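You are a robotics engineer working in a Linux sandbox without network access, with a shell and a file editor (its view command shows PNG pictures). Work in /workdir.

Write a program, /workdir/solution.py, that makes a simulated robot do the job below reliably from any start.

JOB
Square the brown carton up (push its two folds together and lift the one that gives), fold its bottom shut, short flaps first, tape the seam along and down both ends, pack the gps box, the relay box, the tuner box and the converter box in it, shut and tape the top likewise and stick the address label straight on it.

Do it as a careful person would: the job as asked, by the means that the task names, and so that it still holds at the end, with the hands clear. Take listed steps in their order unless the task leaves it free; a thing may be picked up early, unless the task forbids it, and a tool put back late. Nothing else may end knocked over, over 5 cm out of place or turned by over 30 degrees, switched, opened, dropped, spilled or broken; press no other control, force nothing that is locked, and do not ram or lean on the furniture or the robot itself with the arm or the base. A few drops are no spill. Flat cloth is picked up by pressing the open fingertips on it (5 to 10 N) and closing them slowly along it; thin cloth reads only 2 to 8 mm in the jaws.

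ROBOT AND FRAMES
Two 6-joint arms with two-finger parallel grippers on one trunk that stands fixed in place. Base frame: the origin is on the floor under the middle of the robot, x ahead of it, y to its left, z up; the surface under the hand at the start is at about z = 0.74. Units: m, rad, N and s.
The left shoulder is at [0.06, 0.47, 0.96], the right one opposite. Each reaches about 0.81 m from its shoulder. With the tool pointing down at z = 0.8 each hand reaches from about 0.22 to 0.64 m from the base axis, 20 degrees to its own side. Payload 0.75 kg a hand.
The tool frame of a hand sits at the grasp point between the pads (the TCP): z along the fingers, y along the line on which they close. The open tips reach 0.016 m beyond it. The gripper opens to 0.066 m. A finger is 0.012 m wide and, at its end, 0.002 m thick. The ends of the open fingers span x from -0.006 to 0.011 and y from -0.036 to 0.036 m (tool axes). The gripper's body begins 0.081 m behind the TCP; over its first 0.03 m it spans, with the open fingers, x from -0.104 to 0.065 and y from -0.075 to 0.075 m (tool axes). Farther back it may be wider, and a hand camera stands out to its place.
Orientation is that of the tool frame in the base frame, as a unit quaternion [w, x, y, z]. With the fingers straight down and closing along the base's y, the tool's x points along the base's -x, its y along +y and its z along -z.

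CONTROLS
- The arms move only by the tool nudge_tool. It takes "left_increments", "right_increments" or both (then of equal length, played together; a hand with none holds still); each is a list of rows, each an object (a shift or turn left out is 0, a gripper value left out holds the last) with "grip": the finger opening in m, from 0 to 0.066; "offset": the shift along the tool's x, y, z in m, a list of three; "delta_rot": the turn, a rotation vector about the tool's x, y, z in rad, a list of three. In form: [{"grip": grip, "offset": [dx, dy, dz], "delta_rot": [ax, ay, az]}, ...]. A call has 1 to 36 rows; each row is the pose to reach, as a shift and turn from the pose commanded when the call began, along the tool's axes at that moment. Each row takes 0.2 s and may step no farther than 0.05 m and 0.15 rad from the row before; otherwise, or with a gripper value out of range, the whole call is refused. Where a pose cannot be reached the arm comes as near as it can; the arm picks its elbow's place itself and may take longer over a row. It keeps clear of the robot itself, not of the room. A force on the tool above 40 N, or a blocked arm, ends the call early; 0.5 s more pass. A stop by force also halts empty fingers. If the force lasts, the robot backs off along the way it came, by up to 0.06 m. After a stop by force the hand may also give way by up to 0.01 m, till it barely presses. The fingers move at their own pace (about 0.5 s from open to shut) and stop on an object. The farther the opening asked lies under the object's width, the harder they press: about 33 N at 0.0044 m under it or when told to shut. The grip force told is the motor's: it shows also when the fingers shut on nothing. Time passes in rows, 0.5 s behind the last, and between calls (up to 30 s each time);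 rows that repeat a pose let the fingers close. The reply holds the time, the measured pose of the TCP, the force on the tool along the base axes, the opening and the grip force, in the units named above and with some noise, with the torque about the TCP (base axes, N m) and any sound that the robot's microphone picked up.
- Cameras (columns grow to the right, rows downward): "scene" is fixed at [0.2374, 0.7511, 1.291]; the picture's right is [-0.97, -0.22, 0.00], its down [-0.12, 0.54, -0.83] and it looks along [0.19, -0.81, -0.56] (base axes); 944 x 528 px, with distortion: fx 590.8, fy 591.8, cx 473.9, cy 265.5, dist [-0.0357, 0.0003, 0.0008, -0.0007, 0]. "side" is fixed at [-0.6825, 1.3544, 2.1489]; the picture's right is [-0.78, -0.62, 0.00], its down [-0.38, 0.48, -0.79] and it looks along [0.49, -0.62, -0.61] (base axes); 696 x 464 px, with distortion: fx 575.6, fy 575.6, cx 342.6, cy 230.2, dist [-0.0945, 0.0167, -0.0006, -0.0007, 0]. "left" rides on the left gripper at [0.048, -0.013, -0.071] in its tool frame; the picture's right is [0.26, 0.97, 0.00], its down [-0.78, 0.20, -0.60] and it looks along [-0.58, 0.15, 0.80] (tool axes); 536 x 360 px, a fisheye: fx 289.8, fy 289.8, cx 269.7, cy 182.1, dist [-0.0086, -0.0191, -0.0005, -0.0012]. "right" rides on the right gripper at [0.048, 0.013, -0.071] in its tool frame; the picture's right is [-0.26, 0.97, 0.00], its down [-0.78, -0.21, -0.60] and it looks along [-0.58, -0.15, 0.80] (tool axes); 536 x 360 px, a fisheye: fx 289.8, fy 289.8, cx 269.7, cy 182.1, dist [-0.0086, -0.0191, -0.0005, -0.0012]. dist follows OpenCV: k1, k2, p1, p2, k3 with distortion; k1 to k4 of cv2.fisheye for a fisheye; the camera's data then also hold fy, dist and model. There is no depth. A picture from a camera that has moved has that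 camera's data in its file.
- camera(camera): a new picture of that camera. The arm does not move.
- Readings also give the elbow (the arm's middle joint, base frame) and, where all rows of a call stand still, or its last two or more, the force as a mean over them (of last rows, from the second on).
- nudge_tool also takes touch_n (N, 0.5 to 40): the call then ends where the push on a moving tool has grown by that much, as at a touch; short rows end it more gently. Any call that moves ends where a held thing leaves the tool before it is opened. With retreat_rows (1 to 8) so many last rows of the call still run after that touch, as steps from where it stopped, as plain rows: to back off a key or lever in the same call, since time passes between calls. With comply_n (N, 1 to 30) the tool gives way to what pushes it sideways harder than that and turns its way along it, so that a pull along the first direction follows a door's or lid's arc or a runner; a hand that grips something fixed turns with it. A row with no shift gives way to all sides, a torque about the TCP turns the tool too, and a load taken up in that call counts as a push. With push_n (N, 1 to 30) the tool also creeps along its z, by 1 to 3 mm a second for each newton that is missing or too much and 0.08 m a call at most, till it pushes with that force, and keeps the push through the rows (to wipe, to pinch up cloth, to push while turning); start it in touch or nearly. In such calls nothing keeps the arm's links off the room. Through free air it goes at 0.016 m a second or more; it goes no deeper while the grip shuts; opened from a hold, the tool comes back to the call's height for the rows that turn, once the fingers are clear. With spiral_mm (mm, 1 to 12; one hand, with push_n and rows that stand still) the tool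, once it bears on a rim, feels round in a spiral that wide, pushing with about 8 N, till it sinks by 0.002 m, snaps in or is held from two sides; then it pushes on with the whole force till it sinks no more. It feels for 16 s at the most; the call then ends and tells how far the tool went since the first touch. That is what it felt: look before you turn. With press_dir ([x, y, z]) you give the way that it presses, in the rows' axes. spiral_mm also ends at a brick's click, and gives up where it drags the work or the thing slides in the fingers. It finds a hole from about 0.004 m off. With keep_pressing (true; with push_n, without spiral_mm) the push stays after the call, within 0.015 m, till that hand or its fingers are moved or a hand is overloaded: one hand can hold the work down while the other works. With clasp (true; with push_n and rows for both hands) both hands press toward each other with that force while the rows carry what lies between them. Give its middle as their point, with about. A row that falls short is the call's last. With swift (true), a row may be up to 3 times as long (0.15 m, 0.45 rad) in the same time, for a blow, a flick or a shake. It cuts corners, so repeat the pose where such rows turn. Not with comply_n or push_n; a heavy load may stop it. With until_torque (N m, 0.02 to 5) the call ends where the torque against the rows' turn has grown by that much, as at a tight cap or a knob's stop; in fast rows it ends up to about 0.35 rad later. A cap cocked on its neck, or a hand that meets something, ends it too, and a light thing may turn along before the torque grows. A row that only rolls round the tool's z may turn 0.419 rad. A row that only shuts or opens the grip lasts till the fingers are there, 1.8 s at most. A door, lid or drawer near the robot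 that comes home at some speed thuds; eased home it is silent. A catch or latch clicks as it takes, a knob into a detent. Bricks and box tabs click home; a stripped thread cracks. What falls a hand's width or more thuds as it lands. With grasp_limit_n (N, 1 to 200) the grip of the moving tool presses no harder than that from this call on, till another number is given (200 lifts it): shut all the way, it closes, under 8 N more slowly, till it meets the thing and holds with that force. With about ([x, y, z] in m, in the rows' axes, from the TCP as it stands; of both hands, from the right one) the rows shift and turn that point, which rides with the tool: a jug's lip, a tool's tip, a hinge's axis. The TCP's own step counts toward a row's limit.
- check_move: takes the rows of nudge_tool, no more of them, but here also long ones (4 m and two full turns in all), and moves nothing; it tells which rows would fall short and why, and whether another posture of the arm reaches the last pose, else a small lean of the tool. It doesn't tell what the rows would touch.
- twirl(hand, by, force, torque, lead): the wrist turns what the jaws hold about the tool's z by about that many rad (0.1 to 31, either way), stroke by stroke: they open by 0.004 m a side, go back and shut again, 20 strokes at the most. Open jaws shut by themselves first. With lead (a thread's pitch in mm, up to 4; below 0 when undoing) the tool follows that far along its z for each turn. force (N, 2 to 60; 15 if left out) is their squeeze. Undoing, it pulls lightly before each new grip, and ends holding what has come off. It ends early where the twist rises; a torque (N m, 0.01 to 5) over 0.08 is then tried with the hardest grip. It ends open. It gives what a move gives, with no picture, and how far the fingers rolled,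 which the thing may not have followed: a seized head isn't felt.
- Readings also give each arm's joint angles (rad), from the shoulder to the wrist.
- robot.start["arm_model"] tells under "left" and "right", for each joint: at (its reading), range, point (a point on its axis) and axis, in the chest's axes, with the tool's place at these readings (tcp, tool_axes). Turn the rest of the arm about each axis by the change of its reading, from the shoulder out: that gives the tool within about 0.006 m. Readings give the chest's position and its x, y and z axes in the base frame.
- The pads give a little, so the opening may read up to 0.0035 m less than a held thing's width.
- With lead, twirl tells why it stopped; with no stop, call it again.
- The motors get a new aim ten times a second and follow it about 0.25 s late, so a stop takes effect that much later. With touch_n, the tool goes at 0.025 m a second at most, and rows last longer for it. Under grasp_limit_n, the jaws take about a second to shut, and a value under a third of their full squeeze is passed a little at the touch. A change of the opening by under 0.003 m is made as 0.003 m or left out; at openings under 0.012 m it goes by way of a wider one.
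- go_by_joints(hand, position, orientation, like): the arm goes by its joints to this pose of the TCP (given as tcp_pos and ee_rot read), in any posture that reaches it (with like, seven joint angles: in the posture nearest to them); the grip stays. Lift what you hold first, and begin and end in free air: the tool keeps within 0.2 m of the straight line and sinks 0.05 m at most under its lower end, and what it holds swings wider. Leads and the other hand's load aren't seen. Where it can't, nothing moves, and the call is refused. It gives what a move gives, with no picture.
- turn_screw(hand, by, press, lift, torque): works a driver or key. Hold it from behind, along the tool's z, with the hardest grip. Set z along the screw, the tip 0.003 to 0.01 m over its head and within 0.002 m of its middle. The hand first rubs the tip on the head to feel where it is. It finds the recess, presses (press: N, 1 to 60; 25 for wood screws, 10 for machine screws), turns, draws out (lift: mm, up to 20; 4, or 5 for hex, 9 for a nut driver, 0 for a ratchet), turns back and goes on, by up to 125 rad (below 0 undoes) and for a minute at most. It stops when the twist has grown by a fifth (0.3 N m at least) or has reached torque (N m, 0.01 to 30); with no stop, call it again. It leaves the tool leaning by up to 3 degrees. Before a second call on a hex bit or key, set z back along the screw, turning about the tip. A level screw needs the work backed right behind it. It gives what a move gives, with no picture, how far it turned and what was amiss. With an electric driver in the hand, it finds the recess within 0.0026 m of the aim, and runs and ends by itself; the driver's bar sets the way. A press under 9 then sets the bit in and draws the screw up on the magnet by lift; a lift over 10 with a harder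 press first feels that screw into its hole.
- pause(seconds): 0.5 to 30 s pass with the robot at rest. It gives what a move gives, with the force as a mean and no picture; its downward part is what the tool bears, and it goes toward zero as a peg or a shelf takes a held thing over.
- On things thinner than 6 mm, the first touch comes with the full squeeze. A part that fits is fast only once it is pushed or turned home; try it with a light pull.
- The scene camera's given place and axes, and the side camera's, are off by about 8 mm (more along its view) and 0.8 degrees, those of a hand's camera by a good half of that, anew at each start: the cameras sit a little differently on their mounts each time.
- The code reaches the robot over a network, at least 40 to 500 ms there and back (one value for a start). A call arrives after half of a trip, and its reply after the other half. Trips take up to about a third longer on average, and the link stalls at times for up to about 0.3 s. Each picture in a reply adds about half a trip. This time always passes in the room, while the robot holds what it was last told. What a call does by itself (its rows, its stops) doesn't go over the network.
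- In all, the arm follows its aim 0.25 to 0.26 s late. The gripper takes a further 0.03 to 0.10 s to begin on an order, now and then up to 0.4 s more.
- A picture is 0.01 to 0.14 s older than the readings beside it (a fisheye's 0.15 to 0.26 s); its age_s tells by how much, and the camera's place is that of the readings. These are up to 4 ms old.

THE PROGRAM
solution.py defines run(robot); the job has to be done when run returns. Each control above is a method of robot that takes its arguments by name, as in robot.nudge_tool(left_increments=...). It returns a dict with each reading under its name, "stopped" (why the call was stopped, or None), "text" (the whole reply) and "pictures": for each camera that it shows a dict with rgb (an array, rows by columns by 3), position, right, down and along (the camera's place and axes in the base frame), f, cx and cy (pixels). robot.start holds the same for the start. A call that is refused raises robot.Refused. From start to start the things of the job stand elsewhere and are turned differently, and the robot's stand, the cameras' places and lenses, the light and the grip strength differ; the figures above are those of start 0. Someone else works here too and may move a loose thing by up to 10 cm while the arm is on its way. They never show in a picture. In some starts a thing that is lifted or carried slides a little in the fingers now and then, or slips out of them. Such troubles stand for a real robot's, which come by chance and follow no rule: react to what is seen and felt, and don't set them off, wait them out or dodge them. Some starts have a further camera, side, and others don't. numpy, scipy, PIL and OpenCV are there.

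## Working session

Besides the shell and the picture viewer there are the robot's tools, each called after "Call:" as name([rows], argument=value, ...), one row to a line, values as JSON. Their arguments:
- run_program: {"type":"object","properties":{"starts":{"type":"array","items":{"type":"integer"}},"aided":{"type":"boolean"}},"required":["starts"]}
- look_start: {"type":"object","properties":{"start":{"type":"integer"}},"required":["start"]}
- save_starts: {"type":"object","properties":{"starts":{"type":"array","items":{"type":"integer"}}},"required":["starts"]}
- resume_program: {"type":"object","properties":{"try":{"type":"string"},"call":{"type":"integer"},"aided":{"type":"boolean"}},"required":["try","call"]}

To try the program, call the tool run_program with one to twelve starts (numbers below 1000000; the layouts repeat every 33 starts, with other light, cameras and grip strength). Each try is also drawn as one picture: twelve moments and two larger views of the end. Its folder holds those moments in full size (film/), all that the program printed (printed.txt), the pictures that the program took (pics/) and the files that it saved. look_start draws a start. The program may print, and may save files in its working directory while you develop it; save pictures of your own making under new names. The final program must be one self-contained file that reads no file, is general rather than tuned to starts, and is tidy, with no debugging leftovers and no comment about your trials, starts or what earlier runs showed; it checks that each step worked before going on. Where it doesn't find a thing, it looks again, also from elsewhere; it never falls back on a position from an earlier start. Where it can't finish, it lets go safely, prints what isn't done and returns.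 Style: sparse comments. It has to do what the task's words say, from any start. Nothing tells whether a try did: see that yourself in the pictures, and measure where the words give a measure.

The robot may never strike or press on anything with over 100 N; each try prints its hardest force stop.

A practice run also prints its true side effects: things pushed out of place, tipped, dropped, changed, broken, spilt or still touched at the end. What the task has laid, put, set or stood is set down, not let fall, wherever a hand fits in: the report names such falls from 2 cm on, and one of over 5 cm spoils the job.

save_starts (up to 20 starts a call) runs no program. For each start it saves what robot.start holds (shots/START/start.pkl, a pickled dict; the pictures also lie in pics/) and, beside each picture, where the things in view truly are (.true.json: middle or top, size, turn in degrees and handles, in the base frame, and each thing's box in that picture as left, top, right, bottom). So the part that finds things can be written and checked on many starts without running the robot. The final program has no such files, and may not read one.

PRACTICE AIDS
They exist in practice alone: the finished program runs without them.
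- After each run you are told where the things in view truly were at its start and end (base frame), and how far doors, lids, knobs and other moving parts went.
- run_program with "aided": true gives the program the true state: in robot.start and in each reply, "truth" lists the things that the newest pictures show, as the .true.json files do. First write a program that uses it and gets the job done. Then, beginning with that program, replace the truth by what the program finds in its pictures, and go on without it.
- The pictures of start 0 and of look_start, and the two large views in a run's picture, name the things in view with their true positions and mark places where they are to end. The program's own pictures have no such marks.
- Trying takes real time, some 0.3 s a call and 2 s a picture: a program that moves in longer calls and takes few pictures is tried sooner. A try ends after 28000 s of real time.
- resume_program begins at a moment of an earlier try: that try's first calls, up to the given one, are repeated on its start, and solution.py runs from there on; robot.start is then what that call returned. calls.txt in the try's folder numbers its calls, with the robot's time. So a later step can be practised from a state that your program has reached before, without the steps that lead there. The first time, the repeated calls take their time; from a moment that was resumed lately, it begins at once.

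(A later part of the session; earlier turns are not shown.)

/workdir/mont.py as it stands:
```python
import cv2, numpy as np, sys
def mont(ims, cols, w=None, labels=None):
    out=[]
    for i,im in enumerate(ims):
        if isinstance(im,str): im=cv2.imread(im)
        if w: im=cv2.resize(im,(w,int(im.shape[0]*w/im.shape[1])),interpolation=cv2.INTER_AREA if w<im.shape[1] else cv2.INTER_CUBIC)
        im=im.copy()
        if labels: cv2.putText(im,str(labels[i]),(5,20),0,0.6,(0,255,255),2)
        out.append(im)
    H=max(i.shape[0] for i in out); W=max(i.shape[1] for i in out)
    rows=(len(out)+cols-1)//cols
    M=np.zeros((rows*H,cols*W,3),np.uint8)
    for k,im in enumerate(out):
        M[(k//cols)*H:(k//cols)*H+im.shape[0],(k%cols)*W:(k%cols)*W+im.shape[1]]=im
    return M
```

```bash
cd /workdir; ls; wc -l *.py; ls runs | tail -5
```

```text
an1.py
cam.py
e1.py
e2.py
kin.py
lay.py
lib0.py
lib1.py
mk
mont.py
pics
pv.py
runs
shots
solution.py
start0
v
   23 an1.py
   35 cam.py
   24 e1.py
   20 e2.py
   51 kin.py
   15 lay.py
   84 lib0.py
  143 lib1.py
   15 mont.py
   11 pv.py
  218 solution.py
  639 total
021_start0
022_start0
023_start0
024_start0
025_start0
```

```bash
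cd /workdir; cat kin.py lib1.py
```

```text
import numpy as np, cv2
from scipy.spatial.transform import Rotation as Rot
np.set_printoptions(precision=4, suppress=True, linewidth=200)
def q2R(q): return Rot.from_quat([q[1],q[2],q[3],q[0]]).as_matrix()
def R2q(R):
    q=Rot.from_matrix(R).as_quat(); return [float(q[3]),float(q[0]),float(q[1]),float(q[2])]
def rv(v): return cv2.Rodrigues(np.asarray(v,float))[0]
def logR(R): return Rot.from_matrix(R).as_rotvec()
def rx(a): c,s=np.cos(a),np.sin(a); return np.array([[1,0,0],[0,c,-s],[0,s,c]])
def ry(a): c,s=np.cos(a),np.sin(a); return np.array([[c,0,s],[0,1,0],[-s,0,c]])
def rz(a): c,s=np.cos(a),np.sin(a); return np.array([[c,-s,0],[s,c,0],[0,0,1]])
def Rz(d): return rz(np.radians(d))
def Ry(d): return ry(np.radians(d))
def Rx(d): return rx(np.radians(d))
DOWN=np.diag([-1.,1,-1])
def A(*a): return np.array(a,float)
def unit(v): v=np.asarray(v,float); return v/np.linalg.norm(v)
def frame(z,x=None,y=None):
    z=unit(z)
    if x is not None: y=unit(np.cross(z,x)); x=np.cross(y,z)
    else: x=unit(np.cross(y,z)); y=np.cross(z,x)
    return np.column_stack([x,y,z])
SIDE={'left':-1,'right':1}
SH={'left':A(0.06,0.47,0.96),'right':A(0.06,-0.47,0.96)}
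L1=np.hypot(0.3,0.05955); PH=np.arctan2(0.05955,0.3); L2=0.3; L3=0.1997
LO=A(-3.054,-1.815,0.035,-3.054,-1.8326,-3.054); HI=A(3.054,1.2217,3.1067,3.054,2.199,3.054)
T0=ry(np.pi/2)
def fk(h,q,full=False):
    s=SIDE[h]; R=rz(s*q[0]); 
    e=SH[h]+R@A(np.sin(q[1]+PH),0,np.cos(q[1]+PH))*L1
    R3=R@ry(q[1]+q[2]-np.pi/2); w=e+R3[:,0]*L2
    R6=R3@rx(s*q[3])@ry(q[4])@rx(s*q[5])
    p=w+R6[:,0]*L3
    return (p,R6@T0,e,w) if full else (p,R6@T0)
def ik(h,p,R,flip=False):
    s=SIDE[h]; w=p-R[:,2]*L3-SH[h]; r=np.hypot(w[0],w[1]); d=np.hypot(r,w[2])
    if d>L1+L2-1e-4: return None
    yaw=np.arctan2(w[1],w[0])
    a=np.arccos(np.clip((L1*L1+d*d-L2*L2)/(2*L1*d),-1,1)); b=np.arccos(np.clip((L1*L1+L2*L2-d*d)/(2*L1*L2),-1,1))
    q1=np.pi/2-np.arctan2(w[2],r)-a-PH; q2=np.pi-b+PH
    M=(rz(yaw)@ry(q1+q2-np.pi/2)).T@R@T0.T
    g=-1 if flip else 1
    q4=g*np.arccos(np.clip(M[0,0],-1,1)); q3=np.arctan2(g*M[1,0],-g*M[2,0]); q5=np.arctan2(g*M[0,1],g*M[0,2])
    return A(s*yaw,q1,q2,s*q3,q4,s*q5)
def margin(q): return -1 if q is None else float(np.min(np.minimum(q-LO,HI-q)))
def q6(r,h): j=r[h+'_joint angles']; return A(j[0],j[1],j[3],j[4],j[5],j[6])
def jac(h,q):
    s=SIDE[h]; R=rz(s*q[0]); e=SH[h]+R@A(np.sin(q[1]+PH),0,np.cos(q[1]+PH))*L1
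    R3=R@ry(q[1]+q[2]-np.pi/2); w=e+R3[:,0]*L2; R4=R3@rx(s*q[3]); R5=R4@ry(q[4]); p=w+R5[:,0]*L3
    ax=np.array([s*R[:,2],R[:,1],R[:,1],s*R3[:,0],R4[:,1],s*R5[:,0]]); o=np.array([SH[h],SH[h],e,w,w,w])
    return np.vstack([np.cross(ax,p-o).T,ax.T])
CAMP={'left':A(0.048,-0.013,-0.071),'right':A(0.048,0.013,-0.071)}
CAMA={'left':unit([-0.58,0.15,0.80]),'right':unit([-0.58,-0.15,0.80])}
HANDS=('left','right')
SAG=A(0,0.013,0.011,0,-0.002,0); FRIC=A(0.0022,0.0095,0.008,0.002,0.004,0.003)
def aim(h,target,dist,R):
    return np.asarray(target)-R@(CAMP[h]+CAMA[h]*dist),R
def tool(az,pitch,roll=0):
    return Rz(az)@Ry(pitch-90)@DOWN@Rz(roll)
def tip(p,R,g=None):
    return (A(*p)-R[:,2]*0.016,R)+(() if g is None else (g,))
def near_ik(h,p,R,q0):
    best=None
    for f in (0,1):
        q=ik(h,p,R,f)
        if q is None: return None
        if best is None or np.abs(q-q0).sum()<np.abs(best-q0).sum(): best=q
    return best
class Unreachable(Exception): pass
class Bot:
    def __init__(s,robot,sync=True):
        Bot.me=s; s.r=robot; s.log=[]; s.last=robot.start; s.cmd={}; s.goal={}; s.slip={}; s.q={}; s.bias={}; s.truth={}
        s.note(robot.start)
        for h in HANDS:
            s.bias[h]=np.zeros(3); s.lost(h)
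            if sync: s.sync(h)
    def note(s,r):
        for t in r.get('truth',[]): s.truth[t['name']]=t
    def meas(s,h): return np.array(s.last[h+'_tcp_pos']), q2R(s.last[h+'_ee_rot'])
    def lost(s,h):
        s.cmd[h]=s.goal[h]=s.meas(h); s.q[h]=q6(s.last,h); s.slip[h]=np.zeros(6)
    def sync(s,h):
        s.lost(h); p,R=fk(h,s.q[h]-SAG)
        s.last=s.r.go_by_joints(hand=h,position=p.tolist(),orientation=R2q(R),like=s.last[h+'_joint angles']); s.cmd[h]=(p,R)
    def comp(s,h,p,R):
        q=near_ik(h,p+s.bias[h],R,s.q[h])
        if q is None or margin(q)<0: raise Unreachable('%s %s %s'%(h,p,q))
        s.slip[h]=np.clip(s.slip[h]+(q-s.q[h])/0.004,-1,1); s.q[h]=q
        return fk(h,q-SAG+FRIC*s.slip[h])
    def play(s,path,verbose=True,**opts):
        N=max(len(v) for v in path.values())
        for h in path: path[h]=path[h]+[path[h][-1]]*(N-len(path[h]))
        for a in range(0,N,36):
            kw=dict(opts)
            for h in path:
                p0,R0=s.cmd[h]; rows=[]
                for p,R,g in path[h][a:a+36]:
                    s.goal[h]=(p,R); s.cmd[h]=p,R=s.comp(h,p,R)
                    row={'offset':(R0.T@(p-p0)).tolist(),'delta_rot':logR(R0.T@R).tolist()}
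                    if g is not None: row['grip']=float(g)
                    rows.append(row)
                kw[h+'_increments']=rows
            s.last=s.r.nudge_tool(**kw); s.note(s.last)
            s.log.append(({k:v for k,v in s.last.items() if k not in('text','pictures','truth')},dict(s.cmd),dict(s.goal),dict(s.slip),list(path)))
            extra={k:v for k,v in s.last.items() if k not in s.r.start and 'allow a turn' not in k and 'mean' not in k}
            if extra: print('EXTRA',extra)
            if s.last['stopped'] or any('out of reach' in k for k in extra):
                print('STOPPED',s.last['stopped'])
                for h in path: s.lost(h)
                break
        if verbose:
            for h in path: s.show(h)
        return s.last
    def show(s,h):
        p,R=s.meas(h); pc,Rc=s.goal[h]
        print(' ',h[0],'t',s.last['t'],'p',p,'err',((p-pc)*1000).round(1),'rerr',np.degrees(logR(R@Rc.T)).round(1),'F',s.last[h+'_ft_force'],'w',s.last[h+'_gripper_width'])
    def path(s,step=0.03,rstep=0.11,hold=1,verbose=True,opts={},**tg):
        cur={h:s.goal[h] for h in tg}; rows={h:[] for h in tg}
        for k in range(max(map(len,tg.values()))):
            W={h:v[min(k,len(v)-1)] for h,v in tg.items()}
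            n=max([1]+[int(np.ceil(max(np.linalg.norm(w[0]-cur[h][0])/step,np.linalg.norm(logR(cur[h][1].T@w[1]))/rstep)-1e-6)) for h,w in W.items()])
            for h,(p,R,*g) in W.items():
                p0,R0=cur[h]; w=logR(R0.T@R)
                rows[h]+=[(p0+(p-p0)*i/n,R0@rv(w*i/n),g[0] if g else None) for i in range(1,n+1)]; cur[h]=(p,R)
        for h in rows: rows[h]+=[rows[h][-1]]*hold
        return s.play(rows,verbose,**opts)
    def move(s,step=0.03,rstep=0.11,hold=1,verbose=True,opts={},**tg):
        return s.path(step,rstep,hold,verbose,opts,**{h:[w] for h,w in tg.items()})
    def settle(s,*hands,n=2,tol=0.0012):
        for i in range(n):
            tg={}
            for h in hands:
                e=s.goal[h][0]-s.meas(h)[0]
                if np.linalg.norm(e)>tol: s.bias[h]=np.clip(s.bias[h]+0.7*e,-0.012,0.012); tg[h]=s.goal[h]
            if not tg: break
            s.move(verbose=False,**tg)
        for h in hands: s.show(h)
    def rel(s,h,d,R=None,g=None): return (s.goal[h][0]+A(*d),s.goal[h][1] if R is None else R)+(() if g is None else (g,))
    def save(s):
        import pickle; pickle.dump(s.log,open('log.pkl','wb'))
    def cam(s,*names):
        for n in names: r=s.r.camera(camera=n); s.note(r)
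        return r
    def carton(s):
        T=s.last.get('truth',[])
        print('     >',' '.join('%s=%s'%(''.join(w[0] for w in t['name'].split()[2:]) if 'back' not in t['name'] else 'k'+''.join(w[0] for w in t['name'].split()[3:]),t['now']) for t in sorted(T,key=lambda t:t['name']) if 'now' in t and abs(t['now'])>0.5),[(t['centre'],t['yaw'],t['tilt']) for t in T if t['name']=='brown carton'])
def safe(f):
    def run(robot):
        try: f(robot)
        except Exception:
            import traceback; print(traceback.format_exc()[-400:])
        finally: Bot.me.save()
    return run
def resume(robot,run):
    import pickle,glob
    b=Bot(robot,sync=False); L=pickle.load(open(glob.glob('/workdir/runs/%s_*/log.pkl'%run)[0],'rb'))
    t=robot.start.get('t',robot.start.get('taken'))
    if not isinstance(t,float): print(list(robot.start),t)
    b.log=[e for e in L if e[0]['t']<=t+1e-6]; e=b.log[-1]
    b.cmd,b.goal,b.slip=e[1:4]; b.cmd=dict(b.cmd); b.goal=dict(b.goal); b.slip=dict(b.slip)
    for h in HANDS: b.q[h]=near_ik(h,*b.goal[h],b.q[h])
    return b
def gun(b):
    for t in b.last.get('truth',[]):
        if 'tape' in t['name']: print('     >',{k:v for k,v in t.items() if k!='box'})
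def lookat(h,target,frm,up=(0,0,1)):
    a=unit(A(*target)-A(*frm)); best=None
    for roll in range(0,360,15):
        M=frame(a,y=np.cross(a,up))@Rz(roll)@frame(CAMA[h],y=A(0,1,0)).T
        p=A(*frm)-M@CAMP[h]; q=ik(h,p,M)
        if margin(q)>0.05:
            c=abs(q[3])+abs(q[5])*0.5+abs(q[4]-0.8)
            if best is None or c<best[0]: best=(c,p,M)
    return best[1:]
GC=A(-0.141,0.050,0); GH=A(-0.235,0.033,0)
def gunpose(b,R0):
    from scipy.optimize import least_squares
    t=next(t for t in b.last['truth'] if t['name']=='red tape gun'); c=A(*t['centre']); d=c-A(*t['handles'][0])
    def f(x):
        R=rv(x)@R0; y=np.radians(t['yaw'])
        return np.r_[(R@(GC-GH)-d)/0.096,np.arccos(np.clip(R[2,2],-1,1))-np.radians(t['tilt']),0.3*(R[1,0]*np.cos(y)-R[0,0]*np.sin(y)),0.01*x]
    R=rv(least_squares(f,np.zeros(3)+0.01).x)@R0
    return c-R@GC,R
def gunR(az,el):
    "head trails; az = heading from handle to head; el = handle elevation"
    return Rz(az)@Ry(el)@Rx(90)
class Gun:
    def __init__(s,b,R0):
        s.b=b; s.update(R0)
    def update(s,R0=None):
        p,R=s.b.meas('right'); g,G=gunpose(s.b,R@s.R if R0 is None else R0); s.p=R.T@(g-p); s.R=R.T@G
        print('     > roller',g,'az %.1f el %.1f lean %.1f'%(np.degrees(np.arctan2(G[0,2],-G[1,2])),np.degrees(np.arctan2(-G[2,0],G[2,1])),np.degrees(np.arcsin(G[2,2]))),'in tool',s.p,'T',s.b.last['right_wrist_torque'])
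    def at(s,p,G):
        R=G@s.R.T; return A(*p)-R@s.p,R
```

```bash
cd /workdir; cat e1.py; echo ------; cat e2.py; echo -----; cat cam.py lay.py pv.py mk
```

```text
@safe
def run(robot):
    b=resume(robot,'024')
    b.cam('scene')
    R=tool(90,60,90)
    def P(a,dz=0,dy=0):
        c=A(*b.truth['brown carton']['centre']); B=c+A(0,-0.11,0.0015); a=np.radians(a)
        # top fingertip rests 45 mm left of the fold
        t=B+A(0,-0.15*np.cos(a)+0.048+dy,0.15*np.sin(a)+0.0035+dz)
        return tip(t-0.033*A(0,np.sin(np.radians(60)),np.cos(np.radians(60))),R,0.066)
    def ang(): return b.truth['brown carton left wall']['now']
    for amax in (90,110,125,140):
        a0=ang(); c=A(*b.truth['brown carton']['centre'])
        b.path(left=[tip(c+A(0,0.14,0.05),tool(-90,60)),tip(c+A(0,0.114,0.005),tool(-90,60))],right=[P(a0,0.06,-0.03),P(a0,0.01,-0.025)],verbose=False)
        b.path(step=0.012,right=[P(a,0.008) for a in np.linspace(a0,max(a0,72),5)]); b.carton()
        a0=max(a0,72)
        b.move(right=P(a0,-0.004)); b.carton()
        b.move(left=b.rel('left',(0,0.08,0.12)),verbose=False); b.carton()
        W=[P(a,-0.004) for a in np.linspace(a0,amax,6)]
        b.path(step=0.012,right=W); b.carton()
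        b.path(step=0.012,right=[P(a,-0.002) for a in np.linspace(amax,amax-35,4)]); b.carton()
        b.path(step=0.012,right=[b.rel('right',(0,0,0.008))]+[P(a,0.012,-0.02) for a in np.linspace(amax-35,30,6)],hold=8); b.carton()
        b.move(right=b.rel('right',(0,-0.02,0.12)),hold=8,verbose=False); b.carton()
        b.cam('scene')
------
@safe
def run(robot):
    b=resume(robot,'020')
    b.cam('left')
    g=Gun(b,gunR(0,35))
    b.move(left=b.rel('left',(0,0,0.04)),right=b.rel('right',(0,0,0.04)))
    b.move(left=tip((0.42,-0.05,0.79),tool(-90,45)),right=g.at((0.44,-0.162,0.80),gunR(0,80))); b.cam('left'); g.update()
    b.move(left=tip((0.42,-0.05,0.752),tool(-90,45)),right=g.at((0.44,-0.162,0.785),gunR(0,116))); g.update()
    b.move(right=g.at((0.44,-0.162,0.77),gunR(0,116))); g.update()
    for i in range(3):
        b.move(step=0.004,right=b.rel('right',(0,0,-0.005))); g.update()
    b.cam('left')
    for i in range(3):
        b.move(step=0.005,right=b.rel('right',(-0.03,0,0))); g.update(); b.carton()
    b.cam('left','right')
    b.move(left=b.rel('left',(0,0,0.05)))
    b.move(left=lookat('left',(0.42,-0.16,0.75),(0.42,0.0,0.90)))
    b.cam('left')
    b.move(step=0.005,right=b.rel('right',(0,0,0.04))); g.update(); b.carton()
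    b.cam('left')
-----
import json
from kin import *
class Cam:
    def __init__(s,d,img=None):
        s.p=np.array(d['position'],float); M=np.column_stack([d['right'],d['down'],d['along']]); U,_,V=np.linalg.svd(M); s.R=U@V
        s.f=np.array([d['f'],d.get('fy',d['f'])]); s.c=np.array([d['cx'],d['cy']]); s.k=np.array(d['dist'],float); s.fish=d['model']=='fisheye'; s.img=img
    def proj(s,P):
        X=(np.asarray(P,float)-s.p)@s.R; r=np.hypot(X[...,0],X[...,1])+1e-12; k=s.k
        if s.fish:
            t=np.arctan2(r,X[...,2]); t=np.minimum(t,1.35); t2=t*t; u=X[...,:2]*(t*(1+t2*(k[0]+t2*(k[1]+t2*(k[2]+t2*k[3]))))/r)[...,None]
        else:
            x,y=X[...,0]/X[...,2],X[...,1]/X[...,2]; r2=x*x+y*y; g=1+r2*(k[0]+r2*(k[1]+r2*k[4]))
            u=np.stack([x*g+2*k[2]*x*y+k[3]*(r2+2*x*x),y*g+k[2]*(r2+2*y*y)+2*k[3]*x*y],-1)
        return u*s.f+s.c
    def ray(s,uv):
        u=(np.asarray(uv,float)-s.c)/s.f; k=s.k
        if s.fish:
            r=np.hypot(u[...,0],u[...,1])+1e-12; t=r.copy()
            for _ in range(10): t2=t*t; t=r/(1+t2*(k[0]+t2*(k[1]+t2*(k[2]+t2*k[3]))))
            d=np.concatenate([u*(np.sin(t)/r)[...,None],np.cos(t)[...,None]],-1)
        else:
            x=u.copy()
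            for _ in range(8):
                r2=(x*x).sum(-1); a,b=x[...,0],x[...,1]
                x=(u-np.stack([2*k[2]*a*b+k[3]*(r2+2*a*a),k[2]*(r2+2*b*b)+2*k[3]*a*b],-1))/(1+r2*(k[0]+r2*(k[1]+r2*k[4])))[...,None]
            d=np.concatenate([x,np.ones(x.shape[:-1]+(1,))],-1); d/=np.linalg.norm(d,axis=-1,keepdims=True)
        return d@s.R.T
    def at_z(s,uv,z):
        d=s.ray(uv); return s.p+d*((z-s.p[2])/d[...,2])[...,None]
    def rect(s,o,u,v,w,h,res):
        i,j=np.meshgrid(np.arange(int(w/res)),np.arange(int(h/res)))
        P=np.asarray(o)+i[...,None]*res*np.asarray(u,float)+j[...,None]*res*np.asarray(v,float)
        m=s.proj(P).astype(np.float32); return cv2.remap(s.img,m[...,0],m[...,1],cv2.INTER_CUBIC)
def load(f):
    f=f.replace('.png',''); return Cam(json.load(open(f+'.json')),cv2.imread(f+'.png'))
import json,glob
from kin import *
def things(s):
    T={}
    for f in glob.glob('shots/%d/pics/*.true.json'%s):
        for t in json.load(open(f))['things']: T[t['name']]=t
    return T
if __name__=='__main__':
  for s in range(33):
    T=things(s); o='%2d '%s
    for n in ['brown carton','red tape gun','label feeder','black order tray','carton leaflet']:
        t=T.get(n); o+=' | '+('%.3f %.3f %4.0f'%(t['centre'][0],t['centre'][1],t['yaw']) if t else '-')
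    print(o)
  print(list(things(0)))
  for n in ['red tape gun','label feeder','carton leaflet']: print(things(0)[n])
import sys,glob,os
from mont import *
# usage: pv.py [run|-] first last cols width
run=sys.argv[1] if len(sys.argv)>1 and sys.argv[1]!='-' else sorted(glob.glob('runs/*'))[-1]
if not run.startswith('runs'): run=sorted(glob.glob('runs/%s*'%run))[-1]
f=sorted(glob.glob(run+'/pics/*.png')); f=[x for x in f if '/000_' not in x]
if len(sys.argv)>6: f=[x for x in f if any(k in x.split('/')[-1] for k in sys.argv[6].split(','))]
a=int(sys.argv[2]) if len(sys.argv)>2 else 0; b=int(sys.argv[3]) if len(sys.argv)>3 else 12
c=int(sys.argv[4]) if len(sys.argv)>4 else 3; w=int(sys.argv[5]) if len(sys.argv)>5 else 536
print(run,len(f)); f=f[a:b]
cv2.imwrite('v/a.png',mont(f,c,w,[x.split('/')[-1][:-4] for x in f]))
#!/bin/bash
cat kin.py lib1.py $@ > solution.py
```

View /workdir/start0/pics/000_scene.png

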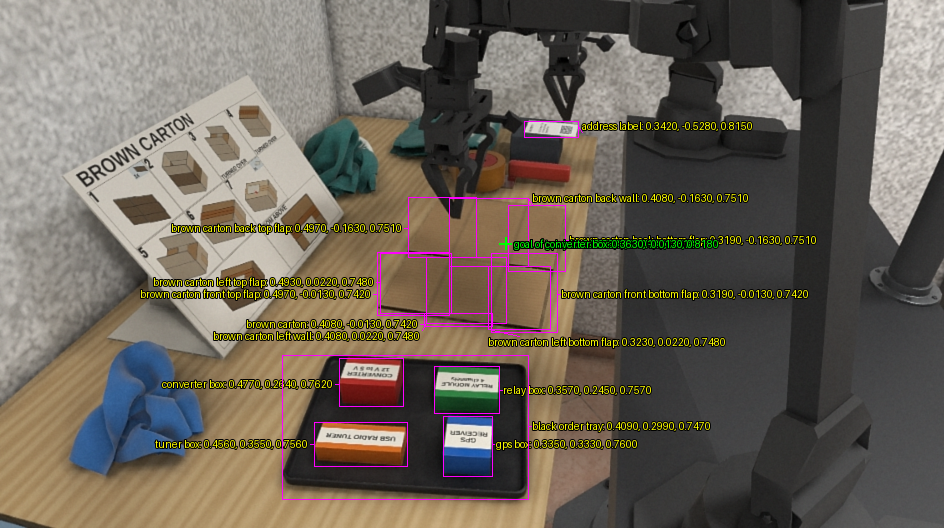

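```bash
cd /workdir; python3 lay.py; ls runs/025_start0 runs/025_start0/film; cat runs/025_start0/printed.txt | tail -60
```

```text
 0  | 0.408 -0.013  -90 | - | - | 0.409 0.299  -81 | -
 1  | 0.462 0.041  -86 | 0.431 -0.304   -2 | - | 0.430 0.321  106 | -
 2  | 0.441 -0.091  -72 | 0.544 -0.408   -6 | - | - | -
 3  | 0.408 -0.013  -90 | - | - | 0.417 0.337  149 | -
 4  | 0.407 0.009  -67 | - | - | 0.428 0.305   -9 | -
 5  | 0.408 0.037  -90 | - | - | 0.428 0.371  -86 | -
 6  | 0.452 0.061  -92 | - | - | 0.521 0.390   72 | -
 7  | 0.374 0.021  -82 | 0.448 -0.290   -8 | - | - | -
 8  | 0.479 0.061  -84 | - | - | 0.503 0.346   75 | -
 9  | 0.496 0.020  -86 | 0.559 -0.290   -7 | - | 0.532 0.320   17 | -
10  | 0.401 0.036  -80 | - | - | 0.427 0.328 -167 | -
11  | 0.449 0.025  -98 | - | - | 0.464 0.337  146 | -
12  | 0.452 0.027  -91 | - | - | 0.522 0.364   24 | -
13  | 0.456 0.022  -82 | - | - | 0.430 0.394   78 | -
14  | 0.410 -0.009  -94 | - | - | 0.409 0.336   87 | -
15  | 0.408 -0.063  -90 | - | - | 0.358 0.266 -178 | -
16  | 0.479 0.068  -99 | - | - | 0.527 0.384  126 | -
17  | 0.479 0.036  -91 | - | - | 0.533 0.348  -39 | -
18  | 0.408 0.037  -90 | - | - | 0.414 0.322 -119 | -
19  | 0.405 0.036  -89 | - | - | 0.473 0.339 -178 | -
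20  | 0.379 0.019  -94 | - | - | 0.432 0.359  154 | -
21  | 0.411 0.030  -74 | - | - | 0.413 0.378  -21 | -
22  | 0.362 0.055  -78 | - | - | 0.429 0.394 -164 | -
23  | 0.362 0.028  -66 | - | - | 0.434 0.351 -136 | -
24  | 0.490 0.031 -100 | - | - | - | -
25  | 0.404 0.039  -77 | - | - | 0.462 0.375  -20 | -
26  | 0.402 0.056  -92 | - | - | 0.422 0.354  132 | -
27  | 0.348 0.038  -92 | - | - | 0.388 0.370  -10 | -
28  | 0.421 -0.009  -76 | - | - | 0.481 0.294  -95 | -
29  | 0.458 0.037  -90 | - | - | - | -
30  | 0.404 -0.030  -76 | 0.413 -0.374    0 | - | - | -
31  | 0.388 0.038 -103 | - | - | 0.423 0.354   28 | -
32  | 0.465 0.043  -97 | - | - | 0.512 0.382 -139 | -
['brown carton', 'gps box', 'brown carton inside', 'relay box', 'tuner box', 'converter box', 'address label', 'black order tray', 'brown carton front bottom flap', 'brown carton left wall', 'brown carton left bottom flap', 'brown carton back bottom flap', 'brown carton left top flap', 'brown carton back wall', 'brown carton front top flap', 'brown carton back top flap']
runs/025_start0:
calls.txt
film
film.png
log.pkl
pics
printed.txt
solution.py

runs/025_start0/film:
00_40s.png
01_52s.png
02_66s.png
03_71s.png
04_84s.png
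05_96s.png
06_107s.png
07_120s.png
08_133s.png
09_141s.png
10_157s.png
11_158s.png
     > kw=126.6 lw=53.4 rw=53.4 [([0.405, 0.067, 0.747], -90.0, 3)]
  r t 75.1 p [ 0.406  -0.1187  0.8666] err [ 1.  -1.1 -3.6] rerr [-0.5  0.2  0.3] F [5.5, 3.6, -1.9] w 0.0659
     > kw=135.4 lbf=1.6 lw=44.6 rw=44.6 [([0.405, 0.075, 0.742], -87.0, 0)]
  r t 80.2 p [ 0.4063 -0.1733  0.8319] err [1.3 0.2 0.5] rerr [-0.1 -0.1 -0.1] F [0.1, 0.4, 1.9] w 0.0659
     > kw=144.8 lbf=1.6 lw=35.2 rw=35.2 [([0.405, 0.075, 0.742], -87.0, 0)]
     > kw=144.8 lbf=1.6 lw=35.2 rw=35.2 [([0.405, 0.075, 0.742], -87.0, 0)]
  r t 89.5 p [ 0.4082 -0.0757  0.8945] err [ 3.2 -3.8 -0.5] rerr [-0.3  0.1 -0.4] F [-3.5, -4.6, 0.0] w 0.0659
     > kw=114.9 lbf=2.2 lw=65.1 rw=65.1 [([0.409, 0.073, 0.742], -84.0, 0)]
  r t 90.6 p [ 0.4112 -0.0733  0.8823] err [ 2.2 -1.4 -0.7] rerr [-0.3 -0.2  0.2] F [-2.3, -3.9, 1.1] w 0.0659
     > kw=116.8 lbf=2.2 lw=63.2 rw=63.2 [([0.41, 0.075, 0.742], -83.0, 0)]
     > kw=116.9 lw=63.1 rw=63.1 [([0.411, 0.075, 0.742], -83.0, 0)]
  r t 95.7 p [0.4127 0.0266 0.8833] err [ 1.7 -1.1  2. ] rerr [-0.1 -0.3  0.2] F [-3.9, -6.0, 1.7] w 0.0659
     > kw=69.5 lbf=1.4 lw=110.5 rw=110.5 [([0.418, 0.074, 0.742], -81.0, 0)]
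  r t 98.6 p [ 0.4216 -0.0663  0.8837] err [ 3.6 -2.9 -3.5] rerr [-0.1  0.2 -0.2] F [4.0, 3.1, -1.3] w 0.0659
     > kw=114.4 lw=65.6 rw=65.6 [([0.415, 0.077, 0.742], -81.0, 0)]
  r t 103.6 p [ 0.4161 -0.1732  0.8311] err [ 1.1 -1.7 -0.3] rerr [ 0.   0.  -0.1] F [0.9, 0.5, 1.6] w 0.0659
     > kw=142.2 lw=37.8 rw=37.8 [([0.413, 0.078, 0.742], -83.0, 0)]
     > kw=142.6 lbf=1.4 lw=37.4 rw=37.4 [([0.413, 0.078, 0.742], -83.0, 0)]
EXTRA {'stops so far': '1, the hardest at 40 N', 'stopped in row 7 (left hand)': 'the force on the tool passed its limit at 40 N (the readings are from after the stop); the commanded pose is now the measured one'}
STOPPED stopped in row 7 (left hand): the force on the tool passed its limit at 40 N (the readings are from after the stop); the commanded pose is now the measured one
EXTRA {'stops so far': '1, the hardest at 40 N'}
  r t 112.6 p [ 0.4194 -0.0696  0.9119] err [ 6.4 -0.7 16.9] rerr [ 0.9 -2.1 -0.3] F [-4.2, -3.4, -1.1] w 0.0659
     > kw=112.4 lbf=1.4 lw=67.6 rw=67.6 [([0.414, 0.076, 0.742], -81.0, 0)]
EXTRA {'stops so far': '1, the hardest at 40 N'}
  r t 113.7 p [ 0.4241 -0.0698  0.9099] err [10.1 -0.9 26.9] rerr [ 1.6 -2.4 -0.7] F [-1.9, -4.5, 12.8] w 0.0659
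     > kw=113.3 lbf=1.4 lw=66.7 rw=66.7 [([0.415, 0.078, 0.742], -80.0, 0)]
EXTRA {'stops so far': '1, the hardest at 40 N'}
     > kw=113.6 lw=66.4 rw=66.4 [([0.416, 0.078, 0.742], -80.0, 0)]
EXTRA {'stops so far': '1, the hardest at 40 N'}
  r t 119.8 p [0.4128 0.0755 0.8873] err [-3.2 10.  24.1] rerr [ 1.3 -2.1  0.7] F [-4.5, -4.3, 3.6] w 0.0655
     > kw=48.1 lw=131.9 rw=131.9 [([0.427, 0.06, 0.742], -82.0, 0)]
EXTRA {'stops so far': '1, the hardest at 40 N'}
  r t 123.0 p [ 0.4313 -0.0315  0.9206] err [ 4.3  7.1 28.2] rerr [ 2.  -2.6  0. ] F [3.3, 4.1, 7.5] w 0.0651
     > kw=78.0 lbf=1.1 lw=102.0 rw=102.0 [([0.438, 0.024, 0.742], -87.0, 0)]
EXTRA {'stops so far': '1, the hardest at 40 N'}
  r t 129.5 p [ 0.4445 -0.2218  0.8465] err [ 6.5  2.7 15.1] rerr [ 1.1 -1.9 -0.1] F [0.4, -0.1, 1.5] w 0.0659
     > kw=105.1 lbf=1.1 lw=74.9 rw=74.9 [([0.44, 0.024, 0.742], -86.0, 0)]
EXTRA {'stops so far': '1, the hardest at 40 N'}
     > kw=105.1 lbf=1.1 lw=74.9 rw=74.9 [([0.44, 0.024, 0.742], -86.0, 0)]
EXTRA {'stops so far': '1, the hardest at 40 N'}
EXTRA {'stops so far': '1, the hardest at 40 N'}
  r t 137.7 p [ 0.4443 -0.1156  0.9151] err [ 4.3  2.1 17.9] rerr [ 0.9 -1.9 -0.1] F [-4.3, -2.8, 0.6] w 0.0659
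     > kw=108.7 lbf=1.1 lw=71.3 rw=71.3 [([0.44, 0.02, 0.742], -86.0, 0)]
EXTRA {'stops so far': '1, the hardest at 40 N'}
  r t 138.8 p [ 0.4469 -0.114   0.9148] err [ 6.9  3.7 29.6] rerr [ 2.2 -2.  -1.1] F [-2.7, -4.8, 18.6] w 0.0655
     > kw=107.5 lbf=1.1 lw=72.5 rw=72.5 [([0.441, 0.02, 0.742], -86.0, 0)]
EXTRA {'stops so far': '1, the hardest at 40 N'}
     > kw=117.5 lbf=1.1 lw=62.5 rw=62.5 [([0.44, 0.039, 0.742], -85.0, 0)]
EXTRA {'stops so far': '1, the hardest at 40 N'}
  r t 145.1 p [0.4595 0.0533 0.8929] err [19.5 -2.  56.1] rerr [ 2.6 -5.   1.4] F [-12.8, -21.3, 25.4] w 0.0659
     > kw=45.0 lbf=1.3 lw=135.0 rw=135.0 [([0.464, 0.045, 0.755], -80.0, 7)]
EXTRA {'stops so far': '1, the hardest at 40 N'}
  r t 148.4 p [ 0.4692 -0.012   0.9148] err [ 5.2  2.8 14.6] rerr [ 0.5 -2.2  0.8] F [6.9, 5.4, 0.2] w 0.0659
     > kw=68.1 lbf=1.1 lw=111.9 rw=111.9 [([0.459, 0.015, 0.744], -80.0, 3)]
EXTRA {'stops so far': '2, the hardest at 50 N', 'stopped in row 24 (right hand)': 'the force on the tool passed its limit at 50 N (the readings are from after the stop); the commanded pose is now the measured one'}
STOPPED stopped in row 24 (right hand): the force on the tool passed its limit at 50 N (the readings are from after the stop); the commanded pose is now the measured one
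  r t 153.8 p [ 0.465  -0.1843  0.9228] err [0. 0. 0.] rerr [0. 0. 0.] F [-2.7, -1.8, -1.3] w 0.0628
     > kw=92.1 lw=87.9 rw=87.9 [([0.453, -0.085, 0.742], -81.0, 0)]
EXTRA {'stops so far': '2, the hardest at 50 N'}
     > kw=94.8 lbf=1.1 lw=85.2 rw=85.2 [([0.453, -0.085, 0.742], -81.0, 0)]Traceback (most recent call last):
  File "/workdir/lay.py", line 15, in <module>
    for n in ['red tape gun','label feeder','carton leaflet']: print(things(0)[n])
                                                                     ~~~~~~~~~^^^
KeyError: 'red tape gun'
```

```bash
cd /workdir; ls -lt v | head -40; ls runs; for r in runs/00[1-9]*; do echo $r $(ls $r/pics | grep png | wc -l); done
```

```text
total 14196
-rw-r--r-- 1 agent agent 1906270 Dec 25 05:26 a.png
-rw-r--r-- 1 agent agent  721928 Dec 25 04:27 b.png
-rw-r--r-- 1 agent agent 3235203 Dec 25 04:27 m2.png
-rw-r--r-- 1 agent agent 4339456 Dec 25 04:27 m1.png
-rw-r--r-- 1 agent agent 4322869 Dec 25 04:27 m0.png
003_start0
004_start0
005_start0
006_start0
007_start0
008_start0
009_start0
010_start0
011_start0
012_start29
013_start29
014_start0
014_start8
015_start29
016_start0
017_start0
018_start0
019_start0
020_start0
021_start0
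022_start0
023_start0
024_start0
025_start0
runs/003_start0 16
runs/004_start0 19
runs/005_start0 16
runs/006_start0 12
runs/007_start0 10
runs/008_start0 6
runs/009_start0 11
```

```bash
cd /workdir; python3 pv.py 003 0 16 4 480; cp v/a.png v/a1.png; python3 pv.py 004 0 16 4 480
```

```text
runs/003_start0 12
runs/004_start0 15
```

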